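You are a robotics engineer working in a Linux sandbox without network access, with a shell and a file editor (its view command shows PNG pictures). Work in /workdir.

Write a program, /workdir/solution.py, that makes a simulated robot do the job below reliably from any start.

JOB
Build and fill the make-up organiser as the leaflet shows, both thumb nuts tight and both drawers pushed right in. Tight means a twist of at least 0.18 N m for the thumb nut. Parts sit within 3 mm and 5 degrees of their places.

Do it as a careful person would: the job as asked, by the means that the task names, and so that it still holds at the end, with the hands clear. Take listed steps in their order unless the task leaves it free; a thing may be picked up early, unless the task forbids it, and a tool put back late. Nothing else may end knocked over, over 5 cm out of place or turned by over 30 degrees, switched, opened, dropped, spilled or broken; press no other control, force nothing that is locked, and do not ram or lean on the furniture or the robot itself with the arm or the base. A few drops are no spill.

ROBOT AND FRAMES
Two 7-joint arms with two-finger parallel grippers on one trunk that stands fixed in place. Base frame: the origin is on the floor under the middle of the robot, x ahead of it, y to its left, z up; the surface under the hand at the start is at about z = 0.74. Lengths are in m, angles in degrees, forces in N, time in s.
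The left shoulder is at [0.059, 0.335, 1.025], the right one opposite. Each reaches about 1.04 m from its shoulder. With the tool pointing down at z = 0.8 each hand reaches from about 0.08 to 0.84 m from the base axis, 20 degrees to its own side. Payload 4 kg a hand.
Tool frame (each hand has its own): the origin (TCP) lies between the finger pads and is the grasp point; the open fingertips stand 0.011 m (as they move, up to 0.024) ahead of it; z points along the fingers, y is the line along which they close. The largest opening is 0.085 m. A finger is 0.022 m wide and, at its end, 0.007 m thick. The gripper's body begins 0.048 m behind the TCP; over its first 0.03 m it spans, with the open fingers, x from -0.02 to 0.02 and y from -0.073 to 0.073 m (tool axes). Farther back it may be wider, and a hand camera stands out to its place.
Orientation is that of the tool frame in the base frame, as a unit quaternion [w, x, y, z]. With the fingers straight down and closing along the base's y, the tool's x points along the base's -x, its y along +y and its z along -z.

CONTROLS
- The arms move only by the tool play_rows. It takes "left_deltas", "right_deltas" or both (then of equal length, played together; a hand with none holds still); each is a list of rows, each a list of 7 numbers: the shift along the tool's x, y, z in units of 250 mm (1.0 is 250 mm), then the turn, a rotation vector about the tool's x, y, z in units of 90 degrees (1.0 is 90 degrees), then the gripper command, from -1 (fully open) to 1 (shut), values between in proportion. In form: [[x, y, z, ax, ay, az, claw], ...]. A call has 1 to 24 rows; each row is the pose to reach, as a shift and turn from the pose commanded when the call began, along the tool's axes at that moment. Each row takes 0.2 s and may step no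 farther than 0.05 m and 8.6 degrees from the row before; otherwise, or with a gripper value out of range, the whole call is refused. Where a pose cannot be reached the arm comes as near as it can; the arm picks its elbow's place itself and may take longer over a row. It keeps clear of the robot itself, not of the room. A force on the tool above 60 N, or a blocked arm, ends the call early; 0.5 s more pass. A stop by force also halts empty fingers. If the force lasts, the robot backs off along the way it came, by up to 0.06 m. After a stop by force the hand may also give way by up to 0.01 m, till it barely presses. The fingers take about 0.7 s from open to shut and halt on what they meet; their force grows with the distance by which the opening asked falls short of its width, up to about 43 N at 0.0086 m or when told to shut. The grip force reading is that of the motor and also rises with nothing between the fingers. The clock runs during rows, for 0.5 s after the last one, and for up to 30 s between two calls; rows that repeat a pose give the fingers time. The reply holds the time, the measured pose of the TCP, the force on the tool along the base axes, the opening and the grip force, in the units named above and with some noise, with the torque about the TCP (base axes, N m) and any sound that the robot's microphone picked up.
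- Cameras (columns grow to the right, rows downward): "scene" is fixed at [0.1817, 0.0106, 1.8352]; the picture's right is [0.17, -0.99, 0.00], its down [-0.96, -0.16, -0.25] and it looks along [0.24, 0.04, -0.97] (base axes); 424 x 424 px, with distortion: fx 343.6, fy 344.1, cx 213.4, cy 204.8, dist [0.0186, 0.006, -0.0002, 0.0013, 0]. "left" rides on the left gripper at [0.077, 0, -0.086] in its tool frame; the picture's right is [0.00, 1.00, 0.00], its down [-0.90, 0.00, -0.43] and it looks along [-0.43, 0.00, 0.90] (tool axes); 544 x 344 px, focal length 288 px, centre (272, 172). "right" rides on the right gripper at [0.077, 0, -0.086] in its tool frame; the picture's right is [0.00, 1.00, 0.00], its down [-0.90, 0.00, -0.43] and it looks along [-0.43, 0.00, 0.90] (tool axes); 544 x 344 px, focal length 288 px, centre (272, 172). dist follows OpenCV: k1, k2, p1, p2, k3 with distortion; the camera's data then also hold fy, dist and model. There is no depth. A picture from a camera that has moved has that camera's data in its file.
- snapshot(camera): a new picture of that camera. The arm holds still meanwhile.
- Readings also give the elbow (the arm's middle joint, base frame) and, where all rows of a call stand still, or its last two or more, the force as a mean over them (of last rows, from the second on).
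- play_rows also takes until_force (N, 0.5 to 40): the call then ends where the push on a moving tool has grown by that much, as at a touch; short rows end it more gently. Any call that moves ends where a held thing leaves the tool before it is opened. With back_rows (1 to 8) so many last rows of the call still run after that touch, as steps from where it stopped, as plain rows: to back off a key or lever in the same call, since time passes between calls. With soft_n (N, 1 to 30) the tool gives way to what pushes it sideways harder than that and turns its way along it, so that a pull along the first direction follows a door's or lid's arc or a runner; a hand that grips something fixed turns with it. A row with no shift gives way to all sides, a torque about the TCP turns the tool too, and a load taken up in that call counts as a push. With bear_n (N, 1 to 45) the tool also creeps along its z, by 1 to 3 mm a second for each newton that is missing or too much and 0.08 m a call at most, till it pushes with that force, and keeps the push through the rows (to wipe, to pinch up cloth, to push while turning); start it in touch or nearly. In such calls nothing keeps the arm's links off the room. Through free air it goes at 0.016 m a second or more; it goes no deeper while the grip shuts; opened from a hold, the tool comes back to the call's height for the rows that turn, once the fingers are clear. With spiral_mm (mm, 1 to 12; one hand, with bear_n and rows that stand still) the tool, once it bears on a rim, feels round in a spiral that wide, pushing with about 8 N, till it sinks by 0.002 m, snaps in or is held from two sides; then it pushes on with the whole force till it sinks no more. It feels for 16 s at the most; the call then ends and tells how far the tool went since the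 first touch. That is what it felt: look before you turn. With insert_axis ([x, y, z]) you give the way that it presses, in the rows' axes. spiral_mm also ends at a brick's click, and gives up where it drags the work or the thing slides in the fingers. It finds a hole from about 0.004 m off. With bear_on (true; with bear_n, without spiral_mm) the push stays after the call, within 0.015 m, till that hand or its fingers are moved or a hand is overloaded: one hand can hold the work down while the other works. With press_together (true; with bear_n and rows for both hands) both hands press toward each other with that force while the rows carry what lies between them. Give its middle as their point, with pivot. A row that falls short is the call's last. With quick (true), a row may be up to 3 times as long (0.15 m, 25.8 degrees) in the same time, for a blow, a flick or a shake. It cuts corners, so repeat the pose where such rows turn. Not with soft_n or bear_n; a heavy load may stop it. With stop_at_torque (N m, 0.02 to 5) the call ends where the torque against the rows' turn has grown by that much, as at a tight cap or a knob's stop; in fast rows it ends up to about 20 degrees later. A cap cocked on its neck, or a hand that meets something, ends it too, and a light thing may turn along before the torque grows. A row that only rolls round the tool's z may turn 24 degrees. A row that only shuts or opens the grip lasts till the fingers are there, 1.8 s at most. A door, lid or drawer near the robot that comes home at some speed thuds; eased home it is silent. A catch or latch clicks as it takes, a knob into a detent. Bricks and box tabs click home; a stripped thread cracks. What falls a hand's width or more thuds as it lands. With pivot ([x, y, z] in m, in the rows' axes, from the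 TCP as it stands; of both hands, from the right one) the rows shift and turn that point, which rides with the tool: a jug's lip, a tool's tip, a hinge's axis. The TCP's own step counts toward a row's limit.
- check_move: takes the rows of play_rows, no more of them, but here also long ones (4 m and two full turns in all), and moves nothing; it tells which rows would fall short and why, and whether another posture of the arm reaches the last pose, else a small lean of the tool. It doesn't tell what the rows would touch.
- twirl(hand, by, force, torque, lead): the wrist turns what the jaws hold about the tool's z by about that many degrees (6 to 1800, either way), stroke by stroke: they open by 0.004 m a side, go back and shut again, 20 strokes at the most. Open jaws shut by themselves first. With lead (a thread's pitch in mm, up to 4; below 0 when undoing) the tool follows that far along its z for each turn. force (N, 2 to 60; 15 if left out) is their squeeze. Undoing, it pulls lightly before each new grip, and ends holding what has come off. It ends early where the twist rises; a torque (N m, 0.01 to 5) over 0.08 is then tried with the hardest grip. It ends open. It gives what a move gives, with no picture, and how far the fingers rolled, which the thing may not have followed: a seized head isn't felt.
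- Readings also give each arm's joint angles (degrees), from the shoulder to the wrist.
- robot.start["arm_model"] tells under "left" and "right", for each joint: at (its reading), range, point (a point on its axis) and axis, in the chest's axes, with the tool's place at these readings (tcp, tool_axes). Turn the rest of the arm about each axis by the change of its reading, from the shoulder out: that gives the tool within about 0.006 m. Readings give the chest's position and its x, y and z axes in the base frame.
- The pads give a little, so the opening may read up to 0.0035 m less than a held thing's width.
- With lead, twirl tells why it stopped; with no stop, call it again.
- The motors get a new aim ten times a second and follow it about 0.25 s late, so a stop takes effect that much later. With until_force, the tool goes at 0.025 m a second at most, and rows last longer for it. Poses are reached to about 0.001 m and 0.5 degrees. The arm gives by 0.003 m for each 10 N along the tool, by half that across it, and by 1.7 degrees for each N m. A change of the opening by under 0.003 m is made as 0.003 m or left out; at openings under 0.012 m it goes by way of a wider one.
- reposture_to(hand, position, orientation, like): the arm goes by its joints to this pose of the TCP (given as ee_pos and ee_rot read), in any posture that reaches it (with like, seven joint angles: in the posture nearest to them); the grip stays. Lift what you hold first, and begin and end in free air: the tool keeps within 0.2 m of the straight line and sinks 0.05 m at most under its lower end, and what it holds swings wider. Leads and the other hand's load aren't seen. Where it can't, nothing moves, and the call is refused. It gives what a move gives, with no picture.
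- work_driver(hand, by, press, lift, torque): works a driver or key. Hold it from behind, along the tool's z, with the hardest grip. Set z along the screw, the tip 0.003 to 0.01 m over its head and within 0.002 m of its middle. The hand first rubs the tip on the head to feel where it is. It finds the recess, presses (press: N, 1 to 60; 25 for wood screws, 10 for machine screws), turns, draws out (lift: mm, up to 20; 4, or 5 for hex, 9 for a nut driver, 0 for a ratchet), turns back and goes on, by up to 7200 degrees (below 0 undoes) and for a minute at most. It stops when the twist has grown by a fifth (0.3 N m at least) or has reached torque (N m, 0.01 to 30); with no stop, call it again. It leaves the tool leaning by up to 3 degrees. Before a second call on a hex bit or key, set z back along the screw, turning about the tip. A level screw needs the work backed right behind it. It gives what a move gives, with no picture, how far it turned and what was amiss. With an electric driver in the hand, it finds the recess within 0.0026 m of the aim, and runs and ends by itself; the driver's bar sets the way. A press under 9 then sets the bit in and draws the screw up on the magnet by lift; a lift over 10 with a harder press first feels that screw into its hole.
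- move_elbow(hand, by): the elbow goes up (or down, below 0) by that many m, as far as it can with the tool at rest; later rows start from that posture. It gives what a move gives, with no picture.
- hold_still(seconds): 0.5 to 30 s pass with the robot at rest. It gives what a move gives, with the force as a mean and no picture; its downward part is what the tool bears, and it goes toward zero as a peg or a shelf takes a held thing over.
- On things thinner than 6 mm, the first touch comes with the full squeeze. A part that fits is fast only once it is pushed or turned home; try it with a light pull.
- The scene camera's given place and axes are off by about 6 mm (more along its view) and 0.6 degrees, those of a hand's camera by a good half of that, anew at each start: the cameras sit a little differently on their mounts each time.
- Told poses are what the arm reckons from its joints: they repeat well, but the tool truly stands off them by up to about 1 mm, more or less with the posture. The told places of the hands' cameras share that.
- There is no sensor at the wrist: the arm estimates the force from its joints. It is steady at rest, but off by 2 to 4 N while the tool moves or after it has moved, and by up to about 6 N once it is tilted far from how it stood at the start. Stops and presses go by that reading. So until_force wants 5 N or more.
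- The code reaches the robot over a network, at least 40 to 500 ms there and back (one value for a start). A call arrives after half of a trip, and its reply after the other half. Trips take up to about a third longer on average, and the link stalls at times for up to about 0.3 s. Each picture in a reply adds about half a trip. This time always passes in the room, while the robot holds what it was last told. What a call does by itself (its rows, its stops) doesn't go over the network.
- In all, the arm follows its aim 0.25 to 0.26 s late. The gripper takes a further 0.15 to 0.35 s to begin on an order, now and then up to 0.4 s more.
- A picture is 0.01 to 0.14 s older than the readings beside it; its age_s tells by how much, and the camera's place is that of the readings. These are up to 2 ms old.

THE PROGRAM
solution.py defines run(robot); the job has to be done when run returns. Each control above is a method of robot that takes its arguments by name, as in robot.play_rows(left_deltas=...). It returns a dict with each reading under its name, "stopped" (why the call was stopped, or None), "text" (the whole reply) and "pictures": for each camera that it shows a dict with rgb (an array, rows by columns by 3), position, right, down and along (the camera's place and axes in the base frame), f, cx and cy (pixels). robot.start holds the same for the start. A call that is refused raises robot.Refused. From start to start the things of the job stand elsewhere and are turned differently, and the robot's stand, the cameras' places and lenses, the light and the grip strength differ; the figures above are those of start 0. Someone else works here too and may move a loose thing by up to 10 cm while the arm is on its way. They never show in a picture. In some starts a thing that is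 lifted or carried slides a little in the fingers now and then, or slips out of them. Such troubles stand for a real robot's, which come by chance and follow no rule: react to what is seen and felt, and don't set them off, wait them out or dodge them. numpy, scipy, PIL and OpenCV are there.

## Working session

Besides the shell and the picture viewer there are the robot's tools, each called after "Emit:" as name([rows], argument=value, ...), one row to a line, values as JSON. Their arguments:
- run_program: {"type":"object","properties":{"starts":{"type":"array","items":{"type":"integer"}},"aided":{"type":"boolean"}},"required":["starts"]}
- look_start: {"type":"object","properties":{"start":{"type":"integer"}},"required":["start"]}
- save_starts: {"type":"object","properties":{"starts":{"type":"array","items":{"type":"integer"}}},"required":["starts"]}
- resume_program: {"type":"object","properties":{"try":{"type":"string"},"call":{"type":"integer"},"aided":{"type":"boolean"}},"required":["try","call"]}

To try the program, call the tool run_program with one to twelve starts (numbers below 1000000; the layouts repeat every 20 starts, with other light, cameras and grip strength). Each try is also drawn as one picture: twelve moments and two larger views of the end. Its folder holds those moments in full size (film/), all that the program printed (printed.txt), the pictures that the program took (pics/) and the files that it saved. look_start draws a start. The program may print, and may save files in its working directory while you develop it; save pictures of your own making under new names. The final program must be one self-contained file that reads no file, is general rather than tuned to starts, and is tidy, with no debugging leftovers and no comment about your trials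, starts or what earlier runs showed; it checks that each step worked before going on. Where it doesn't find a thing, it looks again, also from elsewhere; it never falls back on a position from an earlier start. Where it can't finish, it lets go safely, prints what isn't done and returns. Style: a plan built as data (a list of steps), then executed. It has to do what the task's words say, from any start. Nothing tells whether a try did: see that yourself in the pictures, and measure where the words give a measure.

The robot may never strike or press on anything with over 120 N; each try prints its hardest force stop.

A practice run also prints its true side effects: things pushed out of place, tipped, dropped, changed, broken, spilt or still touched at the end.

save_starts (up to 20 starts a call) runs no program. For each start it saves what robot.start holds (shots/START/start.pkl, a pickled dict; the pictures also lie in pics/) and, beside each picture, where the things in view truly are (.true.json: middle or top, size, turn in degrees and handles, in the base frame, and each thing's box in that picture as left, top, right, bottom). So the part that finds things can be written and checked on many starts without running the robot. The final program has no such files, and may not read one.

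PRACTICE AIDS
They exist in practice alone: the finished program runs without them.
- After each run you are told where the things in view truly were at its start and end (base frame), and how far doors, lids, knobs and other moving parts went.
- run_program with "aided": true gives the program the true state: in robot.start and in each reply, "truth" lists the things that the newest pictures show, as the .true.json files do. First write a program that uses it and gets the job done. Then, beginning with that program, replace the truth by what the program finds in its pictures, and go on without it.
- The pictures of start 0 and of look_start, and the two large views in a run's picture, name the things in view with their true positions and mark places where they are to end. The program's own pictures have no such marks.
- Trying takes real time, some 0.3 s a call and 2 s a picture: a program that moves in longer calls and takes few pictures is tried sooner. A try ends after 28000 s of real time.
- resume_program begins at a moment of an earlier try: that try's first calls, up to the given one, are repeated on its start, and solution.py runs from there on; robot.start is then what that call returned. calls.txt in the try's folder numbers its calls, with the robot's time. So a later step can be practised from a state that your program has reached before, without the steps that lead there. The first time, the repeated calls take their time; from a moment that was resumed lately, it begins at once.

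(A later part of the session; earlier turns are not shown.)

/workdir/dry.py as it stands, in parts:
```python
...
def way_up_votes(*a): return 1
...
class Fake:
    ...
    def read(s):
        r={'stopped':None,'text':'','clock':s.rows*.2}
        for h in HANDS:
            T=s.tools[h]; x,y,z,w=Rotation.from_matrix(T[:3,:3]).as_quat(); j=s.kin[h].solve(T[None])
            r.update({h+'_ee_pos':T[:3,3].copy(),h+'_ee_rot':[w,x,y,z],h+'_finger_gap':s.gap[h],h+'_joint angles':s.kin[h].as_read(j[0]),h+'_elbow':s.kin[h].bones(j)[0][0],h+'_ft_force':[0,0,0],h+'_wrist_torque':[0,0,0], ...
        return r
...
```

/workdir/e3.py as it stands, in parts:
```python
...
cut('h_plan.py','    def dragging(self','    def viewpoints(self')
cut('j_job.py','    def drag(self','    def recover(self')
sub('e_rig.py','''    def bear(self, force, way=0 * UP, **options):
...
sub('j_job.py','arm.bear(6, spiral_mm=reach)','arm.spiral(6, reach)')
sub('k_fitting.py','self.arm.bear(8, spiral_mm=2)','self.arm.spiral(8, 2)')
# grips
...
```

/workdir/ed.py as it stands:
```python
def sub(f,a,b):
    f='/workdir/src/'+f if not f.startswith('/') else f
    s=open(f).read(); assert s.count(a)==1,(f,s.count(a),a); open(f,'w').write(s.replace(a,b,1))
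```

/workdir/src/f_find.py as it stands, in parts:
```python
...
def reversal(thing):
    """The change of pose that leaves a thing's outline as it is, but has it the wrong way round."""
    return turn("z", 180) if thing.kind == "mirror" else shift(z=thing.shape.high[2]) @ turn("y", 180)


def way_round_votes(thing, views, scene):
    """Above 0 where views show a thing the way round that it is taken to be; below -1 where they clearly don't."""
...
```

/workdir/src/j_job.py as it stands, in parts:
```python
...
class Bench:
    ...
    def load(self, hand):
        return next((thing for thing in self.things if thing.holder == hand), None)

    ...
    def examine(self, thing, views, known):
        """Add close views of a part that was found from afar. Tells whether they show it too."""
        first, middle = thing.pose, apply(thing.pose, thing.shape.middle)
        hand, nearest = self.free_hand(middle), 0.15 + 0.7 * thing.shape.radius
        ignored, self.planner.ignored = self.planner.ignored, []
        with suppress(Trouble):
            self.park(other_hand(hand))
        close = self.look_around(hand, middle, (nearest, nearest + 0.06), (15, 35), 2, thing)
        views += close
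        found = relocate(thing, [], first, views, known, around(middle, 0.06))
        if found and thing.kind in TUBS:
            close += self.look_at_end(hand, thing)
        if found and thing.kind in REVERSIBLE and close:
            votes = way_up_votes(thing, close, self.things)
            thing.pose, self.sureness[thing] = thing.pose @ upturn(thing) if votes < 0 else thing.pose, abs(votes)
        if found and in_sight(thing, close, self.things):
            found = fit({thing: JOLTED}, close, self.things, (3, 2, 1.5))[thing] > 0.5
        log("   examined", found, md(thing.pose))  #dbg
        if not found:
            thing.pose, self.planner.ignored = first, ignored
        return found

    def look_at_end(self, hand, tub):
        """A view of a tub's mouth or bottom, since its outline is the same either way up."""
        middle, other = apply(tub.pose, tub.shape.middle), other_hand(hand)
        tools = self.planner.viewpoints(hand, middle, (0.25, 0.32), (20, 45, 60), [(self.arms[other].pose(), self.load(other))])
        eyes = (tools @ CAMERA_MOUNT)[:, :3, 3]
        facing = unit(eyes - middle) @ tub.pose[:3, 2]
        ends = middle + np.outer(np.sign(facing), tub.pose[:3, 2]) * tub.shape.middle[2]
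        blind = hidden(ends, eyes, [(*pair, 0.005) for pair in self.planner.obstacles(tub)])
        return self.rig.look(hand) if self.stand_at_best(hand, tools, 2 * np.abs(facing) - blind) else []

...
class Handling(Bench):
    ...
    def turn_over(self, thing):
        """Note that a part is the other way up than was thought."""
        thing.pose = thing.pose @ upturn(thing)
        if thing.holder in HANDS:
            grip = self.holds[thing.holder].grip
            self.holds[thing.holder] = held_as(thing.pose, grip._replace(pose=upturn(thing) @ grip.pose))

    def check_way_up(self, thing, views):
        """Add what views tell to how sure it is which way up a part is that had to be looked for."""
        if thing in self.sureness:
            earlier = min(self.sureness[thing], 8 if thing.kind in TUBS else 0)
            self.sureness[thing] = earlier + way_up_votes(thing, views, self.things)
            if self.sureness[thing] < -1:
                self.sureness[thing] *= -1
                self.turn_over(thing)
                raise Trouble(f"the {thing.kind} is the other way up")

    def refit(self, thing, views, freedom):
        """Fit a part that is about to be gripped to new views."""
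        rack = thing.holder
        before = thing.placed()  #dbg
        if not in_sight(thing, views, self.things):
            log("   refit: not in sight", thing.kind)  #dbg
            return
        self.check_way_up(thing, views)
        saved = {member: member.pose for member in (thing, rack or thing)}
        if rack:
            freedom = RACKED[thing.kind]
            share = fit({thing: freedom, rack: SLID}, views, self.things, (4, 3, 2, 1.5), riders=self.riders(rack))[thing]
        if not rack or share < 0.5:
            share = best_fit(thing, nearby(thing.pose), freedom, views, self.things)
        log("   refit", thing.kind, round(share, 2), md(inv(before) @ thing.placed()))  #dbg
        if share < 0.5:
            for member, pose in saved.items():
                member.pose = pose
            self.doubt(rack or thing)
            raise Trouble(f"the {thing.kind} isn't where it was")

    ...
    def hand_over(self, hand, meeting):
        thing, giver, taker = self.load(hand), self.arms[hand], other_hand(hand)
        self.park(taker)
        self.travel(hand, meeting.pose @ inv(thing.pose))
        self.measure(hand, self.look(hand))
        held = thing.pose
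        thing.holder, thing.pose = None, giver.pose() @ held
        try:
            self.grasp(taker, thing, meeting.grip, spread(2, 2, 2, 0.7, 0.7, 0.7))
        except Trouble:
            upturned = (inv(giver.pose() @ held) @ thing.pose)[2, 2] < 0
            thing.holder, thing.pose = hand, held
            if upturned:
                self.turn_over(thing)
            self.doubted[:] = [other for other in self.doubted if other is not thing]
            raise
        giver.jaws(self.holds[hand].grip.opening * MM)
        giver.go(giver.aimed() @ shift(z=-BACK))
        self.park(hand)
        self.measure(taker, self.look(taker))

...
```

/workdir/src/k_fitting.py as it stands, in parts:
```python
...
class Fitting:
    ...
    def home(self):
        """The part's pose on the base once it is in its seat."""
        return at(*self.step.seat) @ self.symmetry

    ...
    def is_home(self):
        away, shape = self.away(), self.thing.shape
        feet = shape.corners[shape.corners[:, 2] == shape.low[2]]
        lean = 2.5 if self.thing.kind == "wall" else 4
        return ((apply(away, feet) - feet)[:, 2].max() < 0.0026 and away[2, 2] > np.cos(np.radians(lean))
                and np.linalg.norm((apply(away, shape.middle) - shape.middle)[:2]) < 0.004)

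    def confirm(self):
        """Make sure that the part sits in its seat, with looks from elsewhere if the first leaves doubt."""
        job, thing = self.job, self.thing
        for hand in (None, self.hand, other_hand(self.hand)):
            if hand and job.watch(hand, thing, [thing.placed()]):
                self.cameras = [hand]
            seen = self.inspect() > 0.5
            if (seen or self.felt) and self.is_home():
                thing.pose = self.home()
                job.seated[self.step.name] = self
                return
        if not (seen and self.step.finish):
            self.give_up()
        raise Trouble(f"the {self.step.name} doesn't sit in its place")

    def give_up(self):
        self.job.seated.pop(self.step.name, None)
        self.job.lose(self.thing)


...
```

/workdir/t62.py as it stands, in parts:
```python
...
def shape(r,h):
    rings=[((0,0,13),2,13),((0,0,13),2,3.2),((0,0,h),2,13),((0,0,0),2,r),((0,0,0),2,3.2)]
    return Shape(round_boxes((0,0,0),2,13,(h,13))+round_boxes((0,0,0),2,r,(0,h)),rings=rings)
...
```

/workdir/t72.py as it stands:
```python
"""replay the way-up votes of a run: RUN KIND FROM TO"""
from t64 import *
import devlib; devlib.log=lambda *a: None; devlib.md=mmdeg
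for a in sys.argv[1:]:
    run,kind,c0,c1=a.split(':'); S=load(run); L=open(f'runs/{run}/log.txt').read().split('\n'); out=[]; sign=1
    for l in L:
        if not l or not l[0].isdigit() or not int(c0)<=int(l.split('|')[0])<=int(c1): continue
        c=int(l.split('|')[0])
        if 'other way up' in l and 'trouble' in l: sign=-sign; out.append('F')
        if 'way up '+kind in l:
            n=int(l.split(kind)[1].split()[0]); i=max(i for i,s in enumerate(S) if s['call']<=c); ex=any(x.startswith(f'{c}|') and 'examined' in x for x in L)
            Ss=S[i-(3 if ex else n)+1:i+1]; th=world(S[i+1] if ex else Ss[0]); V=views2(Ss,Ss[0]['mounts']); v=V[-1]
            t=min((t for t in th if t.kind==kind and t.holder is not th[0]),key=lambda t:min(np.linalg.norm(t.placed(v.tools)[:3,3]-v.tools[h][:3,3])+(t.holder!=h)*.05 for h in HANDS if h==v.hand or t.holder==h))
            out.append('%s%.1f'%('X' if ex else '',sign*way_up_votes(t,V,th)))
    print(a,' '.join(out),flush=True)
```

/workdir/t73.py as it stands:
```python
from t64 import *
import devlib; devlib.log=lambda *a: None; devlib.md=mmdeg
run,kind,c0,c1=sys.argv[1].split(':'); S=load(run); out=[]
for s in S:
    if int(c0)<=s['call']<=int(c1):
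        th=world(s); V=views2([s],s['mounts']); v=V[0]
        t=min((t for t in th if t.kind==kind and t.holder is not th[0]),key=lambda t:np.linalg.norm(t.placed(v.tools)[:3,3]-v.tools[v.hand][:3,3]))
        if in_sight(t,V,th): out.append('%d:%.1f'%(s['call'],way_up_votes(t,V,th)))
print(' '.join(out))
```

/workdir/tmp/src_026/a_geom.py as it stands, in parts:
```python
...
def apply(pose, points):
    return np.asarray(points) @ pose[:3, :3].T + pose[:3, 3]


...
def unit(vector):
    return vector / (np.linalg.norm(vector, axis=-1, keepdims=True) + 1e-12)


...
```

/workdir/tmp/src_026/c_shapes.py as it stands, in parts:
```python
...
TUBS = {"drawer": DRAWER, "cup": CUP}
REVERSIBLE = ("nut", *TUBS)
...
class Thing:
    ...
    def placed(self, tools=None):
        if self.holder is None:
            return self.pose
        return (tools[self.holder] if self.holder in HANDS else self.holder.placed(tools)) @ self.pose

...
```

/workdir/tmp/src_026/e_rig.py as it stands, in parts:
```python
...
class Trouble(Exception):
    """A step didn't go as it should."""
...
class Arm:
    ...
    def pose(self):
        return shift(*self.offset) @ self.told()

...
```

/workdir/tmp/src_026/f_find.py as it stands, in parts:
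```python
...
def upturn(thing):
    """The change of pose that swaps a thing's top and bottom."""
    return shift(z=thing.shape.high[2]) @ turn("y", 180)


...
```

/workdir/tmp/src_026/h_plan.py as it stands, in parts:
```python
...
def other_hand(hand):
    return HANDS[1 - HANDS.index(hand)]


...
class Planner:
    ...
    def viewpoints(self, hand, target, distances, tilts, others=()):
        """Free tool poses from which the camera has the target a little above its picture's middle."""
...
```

```bash
cd /workdir && sed -n 150,315p src/f_find.py && sed -n 225,301p src/c_shapes.py && cat dry.py
```

```text
        """Which of the ring's points the thing itself may hide from each eye."""
        ray = eyes[:, None, :2] - self.ring[:, :2] + 1e-9
        first, second = ((side[:2] - self.ring[:, :2]) / ray for side in (self.low, self.high))
        enter, leave = np.minimum(first, second).max(2), np.maximum(first, second).min(2)
        return (leave > np.maximum(enter, 0)) & (enter * eyes[:, 2:] < self.high[2])

    def guesses(self, layers, count, tumbled, random):
        """Places at which some point of the template lies on a pixel of its colour."""
        places = []
        for evidence, likeness in layers:
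            camera = evidence.view.camera()
            for colour, image in likeness.items():
                blobs = (image > 0.4).astype(np.uint8)
                _, labels, sizes, _ = cv2.connectedComponentsWithStats(blobs)
                rows, columns = np.nonzero(blobs & (sizes[labels, 4] > 8))
                if not len(rows):
                    continue
                chance = sizes[labels[rows, columns], 4] ** -0.6
                drawn = random.choice(len(rows), count // len(layers) // len(likeness), p=chance / chance.sum())
                rays = np.c_[(np.c_[columns, rows][drawn] - evidence.view.centre) / evidence.view.focal, np.ones(len(drawn))]
                rays = rays @ camera[:3, :3].T
                drafts = random.normal(0, 1, (len(drawn), 6)) * (0, 0, 100, *np.multiply(tumbled, (0.03, 0.9, 0.9)))
                points = np.c_[random.choice(self.points[self.colours == colour], len(drawn)), np.ones(len(drawn))]
                points = np.einsum("nij,nj->ni", self.poses(drafts), points)
                hits = camera[:3, 3] + rays * (points[:, 2:3] - camera[2, 3]) / np.minimum(rays[:, 2:], -0.05)
                places.append(np.c_[hits[:, :2] - points[:, :2], drafts[:, 2:]])
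        return np.vstack(places + [np.zeros((0, 6))])

    def search(self, layers, allowed, tumbled, random):
        """The likeliest poses with their ratings, found by scattering ever less around the best so far."""
        places = self.guesses(layers, 40000, tumbled, random)
        places = random.permutation(places[allowed(places)])[:8000]
        if not len(places):
            return []
        scale = np.array([1, 1, 1 / self.reach, 1, 1.5 / self.reach, 1.5 / self.reach])
        stages = 24 if tumbled else 10
        for stage, scatter in enumerate(np.geomspace(0.25 * self.reach, 0.001, stages)):
            ratings, best = self.rate(places, layers, stage >= 0.2 * stages), []
            ratings[~allowed(places)] = -1
            while len(best) < (40 if stage < 0.4 * stages else 10) and ratings.max() > -1:
                best.append((ratings.max(), places[ratings.argmax()]))
                away = places - best[-1][1]
                away[:, 2] = wrap(away[:, 2], 2 * np.pi)
                ratings[np.linalg.norm(away / scale, axis=1) < 0.004 + 0.2 * self.reach] = -1
            places = np.array([place for _, place in best])
            young = np.repeat(places, 50 if tumbled else 25, 0)
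            young += random.normal(0, scatter, young.shape) * scale * (1, 1, 1, tumbled, tumbled, tumbled)
            places = np.vstack([places, places + (0, 0, np.pi, 0, 0, 0), young])
        return [(rating, self.poses(place[None])[0]) for rating, place in best]


def rests_of(kind):
    """The ways in which a thing may stand or lie on the table, its usual one first."""
    turns = {"wall": [("y", 90), ("y", -90)], "mirror": [("x", 90), ("x", -90)], "divider": [("x", 90)],
             "nut": [("x", 0), ("x", 180), ("x", 90)], "lipstick": [("x", 0), ("x", 90)], "cup": [("x", 0), ("x", 90), ("y", 90)],
             "drawer": [("x", 0), ("x", 180), ("x", -90), ("y", 90), ("y", -90)]}.get(kind, [("x", 0)])
    corners = [apply(turn(*each), SHAPES[kind].corners) for each in turns]
    rests = [shift(*-points.mean(0)[:2], -points[:, 2].min()) @ turn(*each) for each, points in zip(turns, corners)]
    return {"base": [at(0, 0, BASE_TOP)], "deck": [at(0, 0, 11)] + rests, "leaflet": [turn("x", -28)]}.get(kind, rests)


def vacant(points, things):
    """Which of these places on the table (x, y) aren't taken by one of the things."""
    free = np.ones(len(points), bool)
    for thing in things:
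        local = apply(inv(thing.placed()), np.c_[points, np.full(len(points), TABLE + 0.01)])
        free &= ~((local[:, :2] > thing.shape.low[:2] - 0.006) & (local[:, :2] < thing.shape.high[:2] + 0.006)
                  & (np.abs(local[:, 2:]) < 0.2)).all(1)
    return free


def unlikeliness(thing, others):
    """A penalty for a pose that reaches into the table or into one of the others, or that touches none of them."""
    bodies = [(TABLE_TOP, shift(z=TABLE))] + [(other.shape, other.placed()) for other in others]
    gap = min(separation(thing.shape, thing.pose[None], *body)[0] for body in bodies)
    return np.clip(50 * abs(gap) - 0.15, 0, 0.3)


def locate(thing, riders, rests, views, known, allowed, tumbled=False, seed=0):
    """Put a thing where the views show it best. Gives how sure that is: colour rating and share of edges.

    A tumbled thing may lie tilted, and on top of others.
    """
    random = np.random.default_rng(seed)
    masks = [other for other in known if not tumbled or other.kind in ("leaflet", "lipstick") or other.colour == thing.colour]
    evidences = [Evidence(view, masks) for view in views]
    colours = {"gold", *(member.colour for member in [thing] + riders)}
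    likeness = [{colour: evidence.likeness("brass" if tumbled and colour == "gold" else colour) for colour in colours}
                for evidence in evidences]
    standing = [other for other in known if other.holder is None and not tumbled]
    options = []
    for rest in rests:
        template = Template(thing, riders, rest, random)
        layers = [(evidence, {colour: images[colour] for colour in sorted(set(template.colours))})
                  for evidence, images in zip(evidences, likeness)]
        found = template.search(layers, lambda places: allowed(places) & vacant(places[:, :2], standing), tumbled, random)
        options += [(rating * (1 if rest is rests[0] else 0.8), pose @ rest) for rating, pose in found]
    options.sort(key=lambda option: -option[0])
    results = [(0.0, 0.0, thing.pose)]
    for rating, pose in options[:6]:
        if rating > 0.5 * options[0][0] > 0:
            thing.holder, thing.pose = None, pose
            share = fit({thing: TUMBLED if tumbled else STANDING}, views, known + [thing] + riders, (4, 2.5, 1.5), riders=riders)[thing]
            results.append((rating, share - (unlikeliness(thing, known) if tumbled else 0), thing.pose))
    rating, share, thing.pose = max(results, key=lambda result: result[0] * min(result[1], 0.75) ** 3)
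    return rating, share


def relocate(thing, riders, last, views, known, allowed):
    """Find a thing that was last known at a pose: there or straight below, else on the table, else on top of others.

    Tells whether it was found.
    """
    scene, rests = known + [thing] + riders, rests_of(thing.kind)
    height = apply(last, thing.shape.corners)[:, 2].min() - TABLE if thing.kind in PARTS else 0
    starts = nearby(last) + [moved(last, -depth * UP) for depth in np.arange(0.003, height + 0.002, 0.003)]
    starts.sort(key=lambda start: -edge_share(thing, start, views, scene, 3))
    share = best_fit(thing, starts[:9], JOLTED if height > 0.003 else SLID, views, scene, riders=riders)
    outcomes = [(share * in_sight(thing, views, scene) - 0.1, thing.pose)]
    log("   below", round(share, 2), md(inv(last) @ thing.pose))  #dbg
    for seed, tumbled in enumerate([False] + [thing.kind in PARTS] * 4):
        if max(share for share, _ in outcomes) < 0.72:
            rating, share = locate(thing, riders, rests, views, known, allowed, tumbled, seed)
            outcomes.append((share * (rating > 0.17 and in_sight(thing, views, scene)) - 0.08 * tumbled, thing.pose))
            log("   located", tumbled, round(rating, 2), round(share, 2), md(thing.pose))  #dbg
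    share, thing.pose = max(outcomes, key=lambda outcome: outcome[0])
    return share > 0.55


def mouth_votes(tub, views, scene):
    """Above 0 where views show a bright rim at a tub's mouth or none at its bottom; below 0 where they show the opposite."""
    (width, depth, height), votes = TUBS[tub.kind], 0
    for view, (level, sign) in product(views, ((height, 1), (0, -1))):
        pose, eye = tub.placed(view.tools), view.camera()[:3, 3]
        rim, inside = (apply(pose, MM * np.vstack([np.linspace(*side, 10) for side in level_loop(
            0, 0, width - 2 * inset, depth - 2 * inset, level, 7 - inset)])) for inset in (1.3, 5.5))
        facing = sign * unit(eye - rim.mean(0)) @ pose[:3, 2]
        shown = view.inside(view.project(rim)) & ~hidden(inside, eye, view.blockers(scene, tub))
        if facing > 0.3 and shown.mean() > 0.4:
            tones = [np.log(sample(view.smooth, view.project(points[shown])).sum(1) + 30) for points in (rim, inside)]
            votes += sign * facing ** 2 * np.clip(8 * np.median(tones[0] - tones[1]) - 1.3, -1, 1)
    return votes


def edge_votes(thing, views, scene):
    """Grows with the number of a thing's edge points that the views show, and falls with those that they lack."""
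    sightings = [sighting for sighting in (Sighting(thing, view, scene) for view in views) if len(sighting.points)]
    for sighting in sightings:
        sighting.search(round(3 * sighting.grain) / 2)
    return sum((1.4 * sighting.hits() - 0.4).sum() for sighting in sightings) / 12


def reversal(thing):
    """The change of pose that leaves a thing's outline as it is, but has it the wrong way round."""
    return turn("z", 180) if thing.kind == "mirror" else shift(z=thing.shape.high[2]) @ turn("y", 180)


def way_round_votes(thing, views, scene):
    """Above 0 where views show a thing the way round that it is taken to be; below -1 where they clearly don't."""
    pose, votes = thing.pose, []
    for start in (pose, pose @ reversal(thing)):
        best_fit(thing, nearby(start), JOLTED, views, scene)
        votes.append((mouth_votes if thing.kind in TUBS else edge_votes)(thing, views, scene))
    thing.pose = pose
    log("   way up", thing.kind, len(views), np.round(votes, 1))  #dbg
    return votes[0] - votes[1]

def nut_shape():
    """A knurled disc with a collar below it."""
    rings = [((0, 0, z), 2, radius) for z, radius in ((NUT_HEIGHT, NUT_RADIUS), (NUT_HEIGHT, 3.2), (4, NUT_RADIUS), (0, 7), (0, 3.6))]
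    return Shape(round_boxes((0, 0, 0), 2, NUT_RADIUS, (4, NUT_HEIGHT)) + round_boxes((0, 0, 0), 2, 7, (0, 4)), rings=rings)


def rack_shape(axis, size, slots):
    """A plate with a pair of rails for each sheet that stands across `axis`."""
    boxes = [[span(0, size[0]), span(0, size[1]), (0, 8)]]
    for place in slots:
        for side in (-1, 1):
            boxes.append([span(0, size[0]), span(0, size[1]), (8, 25)])
            boxes[-1][axis] = span(place + side * 6, 5)
    return Shape(boxes)


def leaflet_shape():
    """The board, with the prop behind it in steps."""
    boxes = [[(-211, 211), (y, y + 43), (0.53 * y, 325 - 1.34 * y)] for y in (0, 43, 86, 129)]
    corners = [(-210, 0, 320), (-210, 0, 0), (210, 0, 0), (210, 0, 320)]
    return Shape(boxes, list(zip(corners, corners[1:])))


def fingertip(gap):
    """How far (m) the fingertips stand ahead of the TCP at this opening."""
    return 0.0243 - 0.05715 + np.sqrt(0.05715 ** 2 - (gap / 2 - 0.0057) ** 2)


@lru_cache(None)
def gripper_shape(millimetres, camera=True):
    """The hand at this opening; without the camera's housing, as that camera sees it."""
    half, tip = millimetres / 2, fingertip(millimetres * MM) / MM
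    boxes = [[(-20, 20), (-40, 40), (-80, -48)], [(-40, 40), (-45, 45), (-310, -78)], [(-57, -30), (-17, 17), (-119, -81)],
             [(30, 84), (-44, 44), (-167, -136)]] + [[(36, 100), (-14, 14), (-126, -81)]] * camera
    for side in (-1, 1):
        for x, y, z in (((-11, 11), (half, half + 7.5), (tip - 38, tip)),
                        ((-8, 8), (half + 7, half + 14), (tip - 38, tip - 7)),
                        ((-14, 14), (half + 1, half + 25), (tip - 60, tip - 37)),
                        ((-20, 20), (max(half - 16, 3), half + 16), (-75, tip - 40)),
                        ((-14, 14), (half + 20, half / 2 + 53), (-80, tip - 47))):
            boxes.append([x, sorted((side * y[0], side * y[1])), z])
    return Shape(boxes)


RACKED_WALLS, RACKED_PANELS = (-63.0, -21.0, 21.0, 63.0), (22.0, -22.0)
SHAPES = {"base": base_shape(), "wall": wall_shape(), "mirror": panel_shape(True), "divider": panel_shape(False),
          "deck": deck_shape(), "nut": nut_shape(), "drawer": tub_shape(DRAWER, 2.5, True),
          "cup": tub_shape(CUP, 2.5, False), "lipstick": lipstick_shape(), "leaflet": leaflet_shape(),
          "wall rack": rack_shape(0, (168, 112), RACKED_WALLS), "panel rack": rack_shape(1, (202, 82), RACKED_PANELS),
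          "deck rest": Shape([[(-86, 86), (-7, 7), (0, 8)]] + [[span(x, 13), (-23, 23), (0, 11)] for x in (-86, 86)]),
          "unknown": Shape([[(150, 1100), (-900, 900), (0, 300)]])}
TUBS = {"drawer": DRAWER, "cup": CUP}
REVERSIBLE = ("nut", *TUBS)
FRAME_PARTS = ("wall", "mirror", "divider", "deck")
STANDERS = ("nut", "drawer", "cup", "lipstick")
PARTS = FRAME_PARTS + STANDERS
COLOUR_OF = {"base": "pine", "wall": "white", "mirror": "pink", "divider": "pink", "deck": "cherry", "nut": "gold",
             "drawer": "green", "cup": "purple", "leaflet": "white", "wall rack": "oak", "panel rack": "oak"}


class Thing:
    """A part and its pose: in the robot's base frame, or in the frame of the hand or thing that holds it."""

    def __init__(self, kind, pose, colour=None, holder=None):
        self.kind, self.pose, self.holder = kind, pose, holder
        self.colour = colour or COLOUR_OF.get(kind)
        self.shape = SHAPES[kind]

    def placed(self, tools=None):
        if self.holder is None:
            return self.pose
        return (tools[self.holder] if self.holder in HANDS else self.holder.placed(tools)) @ self.pose

    def pivot(self):
        """The frame, in the holder's axes, in which the pose may be off: at the TCP, else at the thing."""
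        return np.eye(4) if self.holder in HANDS else shift(*self.pose[:3, 3])
"""dry.py N...  kinematic dry run of the plan on layout N (tmp/worldN.pkl);  dry.py RUN:CALL from a checkpoint"""
import glob,pickle,sys,time,traceback
for f in sorted(glob.glob('/workdir/src/*.py')): exec(compile(open(f).read(),f,'exec'),globals())
np.set_printoptions(precision=2,suppress=True,linewidth=180)
DEV={}; VERB='-v' in sys.argv; OUT=[]
def log(*a):
    if a[0]=='!! trouble' and OUT[-1:]!=['[%s]'%a[1]]: OUT.append('[%s]'%a[1])
    if VERB: print(*a)
def md(T): v=to_vector(T); return np.round(np.r_[v[:3]*1000,np.degrees(v[3:])],1)
def called(*a): pass
def pictured(*a): pass
def checkpoint(job,tag): log('==',tag)
def fit(freedom,*a,**k): return {t:1.0 for t in freedom}
def locate(*a,**k): return 1,1
def seems_gone(*a): return False
def has_left(*a): return False
def in_sight(*a): return True
def relocate(*a): return True
def way_up_votes(*a): return 1
EFFORT=25
class Fake:
    class Refused(Exception): pass
    def __init__(s,model,tools):
        s.model=model; s.tools=dict(tools); s.gap={h:.085 for h in HANDS}; s.width={h:0 for h in HANDS}; s.kin={h:Kinematics(model,h) for h in HANDS}; s.rows=0
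        s.start={**model,**s.read()}
    def read(s):
        r={'stopped':None,'text':'','clock':s.rows*.2}
        for h in HANDS:
            T=s.tools[h]; x,y,z,w=Rotation.from_matrix(T[:3,:3]).as_quat(); j=s.kin[h].solve(T[None])
            r.update({h+'_ee_pos':T[:3,3].copy(),h+'_ee_rot':[w,x,y,z],h+'_finger_gap':s.gap[h],h+'_joint angles':s.kin[h].as_read(j[0]),h+'_elbow':s.kin[h].bones(j)[0][0],h+'_ft_force':[0,0,0],h+'_wrist_torque':[0,0,0],h+'_finger_force':0})
        return r
    def play_rows(s,**k):
        for h in HANDS:
            if h+'_deltas' in k:
                R=np.array(k[h+'_deltas']); s.rows+=len(R)+3
                P=[np.eye(4)]+[from_vector(np.r_[r[:3]*.25,r[3:6]*np.pi/2]) for r in R]
                for a,b in zip(P,P[1:]):
                    d,an=apart(a,b)
                    if d>.05 or an>8.6 and not (d<.005 and an<24): raise s.Refused('step %.3f %.1f'%(d,an))
                s.tools[h]=s.tools[h]@P[-1]; s.gap[h]=(1-R[-1,6])/2*.085 or s.width[h]
        return s.read()
    def hold_still(s,**k): s.rows+=3; return s.read()
    def move_elbow(s,**k): return s.read()
    def twirl(s,hand,**k): s.gap[hand]=.035; return {**s.read(),'stopped':'torque asked'}
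    def snapshot(s,camera):
        C=s.tools[camera]@CAMERA_MOUNT; s.rows+=2
        return {'pictures':{camera:dict(rgb=np.zeros((8,8,3)),f=288,cx=272,cy=172,position=C[:3,3],right=C[:3,0],down=C[:3,1],along=C[:3,2])}}
def note(x): OUT.append(x); log('##',x)
def spy(cls,name,fn):
    old=getattr(cls,name)
    def new(self,*a,**k):
        return fn(old,self,*a,**k)
    setattr(cls,name,new)
def _grasp(old,self,hand,thing,grip,*a,**k):
    self.rig.robot.width[hand]=grip.width*MM; note(hand[0].upper()+thing.kind[:2]); return old(self,hand,thing,grip,*a,**k)
def _watch(old,self,*a,**k):
    r=old(self,*a,**k)
    if not r: note('(blind)')
    return r
spy(Job,'release',lambda old,self,hand,*a:(old(self,hand,*a),self.rig.robot.width.update({hand:0}))[0]); spy(Job,'grasp',_grasp); spy(Job,'watch',_watch)
spy(Job,'hand_over',lambda old,self,*a:(note('(over)'),old(self,*a))[1]); spy(Job,'set_down',lambda old,self,*a:(note('(down)'),old(self,*a))[1])
if os.path.exists('/workdir/dry_patch.py') if (os:=__import__('os')) else 0: exec(open('/workdir/dry_patch.py').read())
MODEL=pickle.load(open('/workdir/shots/0/start.pkl','rb')); MODEL={k:MODEL[k] for k in ('arm_model','chest position')}
def from_state(run,call):
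    st=pickle.load(open(sorted(glob.glob(f'/workdir/runs/{run}*'),key=len)[0]+'/states.pkl','rb'))[int(call)]
    job=Job(Fake(st['model'],{h:shift(*o)@aim for h,(o,aim,c) in st['arms'].items()}))
    job.things+=[Thing(k,p,c) for k,c,p,h in st['things']]
    for t,(k,c,p,h) in zip(job.things,st['things']): t.holder=job.things[h] if isinstance(h,int) else h
    job.base=job.things[0]; job.planner.level=job.base.pose[2,3]-.016; e=st['extra']; job.holds={h:Hold(Grip(*g),p) for h,(g,p,s) in e['holds'].items()} if 'doubted' in e else {}; job.planner.area=e['area']; job.seated={k:Fitting(job,'left',p,job.things[i],inv(at(*p.seat))@job.things[i].pose) for k,i in e['seated'].items() for p in PLAN if p.name==k}; job.origins={t:t.placed(job.rig.tools()) for t in job.things}
    for h in HANDS:
        if job.load(h): job.rig.robot.width[h]=job.rig.robot.gap[h]=job.holds[h].grip.width*MM; job.arms[h].claw=1
    job.rig.call('hold_still'); return job
def from_layout(n):
    job=Job(Fake(MODEL,{h:overhead(.42,.58*(1 if h=='left' else -1)) for h in HANDS})); rack=None
    for k,c,p in pickle.load(open(f'/workdir/tmp/world{n}.pkl','rb')):
        if k not in('wall','mirror','divider'): d=TABLE+rests_of(k)[0][2,3]-p[2,3]
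        p=shift(z=d)@p; t=Thing(k,p,c); job.things.append(t)
        if 'rack' in k: rack=t
        if k in('wall','mirror','divider'): t.holder,t.pose=rack,inv(rack.pose)@p
        if k=='deck': job.things.append(Thing('deck rest',p@shift(z=-.011)))
    job.base=job.things[0]; job.planner.level=job.base.pose[2,3]-.016; job.planner.area=cv2.convexHull(np.array([t.placed()[:2,3] for t in job.things],np.float32)); return job
if __name__=='__main__':
    for a in sys.argv[1:]:
        if a[0]=='-': continue
        job=from_state(*a.split(':')) if ':' in a else from_layout(int(a)); OUT.clear(); t0=time.time()
        for step in PLAN:
            if step.name in job.seated: continue
            try: job.carry_out([step])
            except Trouble as e:
                note('!!%s'%(step.name))
                if VERB: traceback.print_exc()
                t=next((t for t in job.things if t.holder in HANDS),None) or next(t for t in job.things if t.kind==step.kind and t.holder is not job.base and step.colour in (None,t.colour))
                t.holder,t.pose=job.base,at(*step.seat); job.seated[step.name]=Fitting(job,'left',step,t,np.eye(4))
                for h in HANDS: job.rig.robot.tools[h]=job.arms[h].aim=overhead(.42,.58*(1 if h=='left' else -1))
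                job.rig.call('hold_still')
        print(a,' '.join(OUT),'%.0fs/%.0fs'%(time.time()-t0,job.rig.robot.rows*.2),flush=True)
```

```bash
cd /workdir && cat > /tmp/e1.py <<'EOF'
from ed import sub
sub('j_job.py','''        if found and thing.kind in TUBS:
            close += self.look_at_end(hand, thing)
        if found and thing.kind in REVERSIBLE and close:
            votes = way_up_votes(thing, close, self.things)
            thing.pose, self.sureness[thing] = thing.pose @ upturn(thing) if votes < 0 else thing.pose, abs(votes)
''','''        if found and thing.kind in REVERSIBLE:
            votes = way_round_votes(thing, views + self.look_at_end(hand, thing) if thing.kind in TUBS else close, self.things)
            thing.pose, self.sureness[thing] = thing.pose @ reversal(thing) if votes < 0 else thing.pose, abs(votes)
''')
sub('j_job.py','''        middle, other = apply(tub.pose, tub.shape.middle), other_hand(hand)
        tools = self.planner.viewpoints(hand, middle, (0.25, 0.32), (20, 45, 60), [(self.arms[other].pose(), self.load(other))])
        eyes = (tools @ CAMERA_MOUNT)[:, :3, 3]
        facing = unit(eyes - middle) @ tub.pose[:3, 2]
        ends = middle + np.outer(np.sign(facing), tub.pose[:3, 2]) * tub.shape.middle[2]
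''','''        middle, axis, other = apply(tub.placed(), tub.shape.middle), tub.placed()[:3, 2], other_hand(hand)
        tools = self.planner.viewpoints(hand, middle, (0.25, 0.32), (20, 45, 60), [(self.arms[other].pose(), self.load(other))])
        eyes = (tools @ CAMERA_MOUNT)[:, :3, 3]
        facing = unit(eyes - middle) @ axis
        ends = middle + np.outer(np.sign(facing), axis) * tub.shape.middle[2]
''')
sub('j_job.py','''        """Note that a part is the other way up than was thought."""
        thing.pose = thing.pose @ upturn(thing)
''','''        """Note that a part is the other way round than was thought."""
        thing.pose = thing.pose @ reversal(thing)
''')
sub('j_job.py','grip._replace(pose=upturn(thing) @ grip.pose)','grip._replace(pose=reversal(thing) @ grip.pose)')
sub('j_job.py','''    def check_way_up(self, thing, views):
        """Add what views tell to how sure it is which way up a part is that had to be looked for."""
        if thing in self.sureness:
            earlier = min(self.sureness[thing], 8 if thing.kind in TUBS else 0)
            self.sureness[thing] = earlier + way_up_votes(thing, views, self.things)
            if self.sureness[thing] < -1:
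                self.sureness[thing] *= -1
                self.turn_over(thing)
                raise Trouble(f"the {thing.kind} is the other way up")
''','''    def check_way_round(self, thing, views):
        """Add what views tell to how sure it is which way round a part is that had to be looked for."""
        if thing in self.sureness:
            earlier = min(self.sureness[thing], 0 if thing.kind == "nut" else 8)
            self.sureness[thing] = earlier + way_round_votes(thing, views, self.things)
            if self.sureness[thing] < -1:
                self.sureness[thing] *= -1
                self.turn_over(thing)
                raise Trouble(f"the {thing.kind} is the other way round")
''')
s=open('/workdir/src/j_job.py').read().replace('self.check_way_up(','self.check_way_round(')
open('/workdir/src/j_job.py','w').write(s)
sub('j_job.py','''            upturned = (inv(giver.pose() @ held) @ thing.pose)[2, 2] < 0
            thing.holder, thing.pose = hand, held
            if upturned:
''','''            turned = (inv(giver.pose() @ held) @ thing.pose)[0, 0] < 0
            thing.holder, thing.pose = hand, held
            if turned:
''')
sub('c_shapes.py','REVERSIBLE = ("nut", *TUBS)','REVERSIBLE = ("nut", "mirror", *TUBS)')
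sub('k_fitting.py','''            if (seen or self.felt) and self.is_home():
                thing.pose = self.home()
                job.seated[self.step.name] = self
                return
''','''            if (seen or self.felt) and self.is_home():
                thing.pose = self.home()
                if thing.kind == "cup" and thing in job.sureness:
                    self.check_mouth()
                job.seated[self.step.name] = self
                return
''')
sub('k_fitting.py','''    def give_up(self):
''','''    def check_mouth(self):
        """Look into a cup that had tumbled, to see that it stands with its mouth up."""
        try:
            self.job.check_way_round(self.thing, self.job.look_at_end(self.hand, self.thing))
        except Trouble:
            self.give_up()
            raise

    def give_up(self):
''')
s=open('/workdir/dry.py').read().replace('def way_up_votes','def way_round_votes'); open('/workdir/dry.py','w').write(s)
for f in ('t72.py','t73.py'):
    s=open('/workdir/'+f).read().replace('way_up_votes','way_round_votes'); open('/workdir/'+f,'w').write(s)
EOF
python /tmp/e1.py 2>&1 || PYTHONPATH=/workdir python /tmp/e1.py; grep -n "upturn\|way_up" src/*.py; cat tmp/firsts.txt; grep -n "def in_sight" -A22 src/d_fit.py; grep -n "def best_fit" -A22 src/d_fit.py;  grep -n "def nearby" -A8 src/*.py
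```

```text
022_start20:76 022_start21:72 021_start2:76 021_start3:74 021_start4:75 022_start25:78 020_start6:73 022_start27:70 021_start8:75 021_start9:78 021_start10:76 021_start11:76 020_start12:74 021_start13:76 022_start34:76 020_start15:72 022_start36:78 020_start17:76 022_start38:75 022_start39:71254:def in_sight(thing, views, scene):
255-    """Whether the views should show enough of a thing, or of what it carries, to judge its pose."""
256-    family = [thing] + [other for other in scene if other.holder is thing]
257-    return sum(len(Sighting(member, view, scene).points) for member, view in product(family, views)) >= 24
258-
259-
260-def has_left(thing, views, scene):
261-    """Whether a thing that the views should show can't be fitted to them anywhere close."""
262-    pose = thing.pose
263-    gone = in_sight(thing, views, scene) and fit({thing: SLID}, views, scene, (3, 2, 1.5))[thing] < 0.45
264-    thing.pose = pose
265-    return gone
266-
267-
268-def seems_gone(thing, view, scene):
269-    """Whether a view should show a thing plainly but has few of its edges."""
270-    sighting = Sighting(thing, view, scene)
271-    if len(sighting.points) < 0.3 * len(thing.shape.points) or sighting.local[:, 2].mean() > 0.55:
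272-        return False
273-    sighting.search(2.5)
274-    return (sighting.strength > 0).mean() < 0.25
228:def best_fit(thing, poses, freedom, views, scene, radii=(4, 3, 2, 1.5), riders=()):
229-    """Fit a thing from each of these poses and keep the best outcome; the first has a head start. Gives its share."""
230-    outcomes = []
231-    for thing.pose in poses:
232-        share = fit({thing: freedom}, views, scene, radii, riders=riders)[thing]
233-        outcomes.append((share + 0.06 * (not outcomes), share, thing.pose))
234-    _, share, thing.pose = max(outcomes, key=lambda outcome: outcome[0])
235-    return share
236-
237-
238-def nearby(pose):
239-    """A pose and those a wall's thickness beside it, from which a fit may settle on other edges."""
240-    return [pose @ at(x, y, 0) for x, y in product((0, -2.4, 2.4), repeat=2)]
241-
242-
243-def edge_share(thing, pose, views, scene, radius):
244-    """How well the views have edges within `radius` pixels of those of a thing at this pose."""
245-    thing.pose, hits = pose, [np.zeros(0)]
246-    for view in views:
247-        sighting = Sighting(thing, view, scene)
248-        if len(sighting.points):
249-            sighting.search(radius)
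250-            hits.append(sighting.strength * np.exp(-(sighting.misses() / radius) ** 2))
src/d_fit.py:238:def nearby(pose):
src/d_fit.py-239-    """A pose and those a wall's thickness beside it, from which a fit may settle on other edges."""
src/d_fit.py-240-    return [pose @ at(x, y, 0) for x, y in product((0, -2.4, 2.4), repeat=2)]
src/d_fit.py-241-
src/d_fit.py-242-
src/d_fit.py-243-def edge_share(thing, pose, views, scene, radius):
src/d_fit.py-244-    """How well the views have edges within `radius` pixels of those of a thing at this pose."""
src/d_fit.py-245-    thing.pose, hits = pose, [np.zeros(0)]
src/d_fit.py-246-    for view in views:
```

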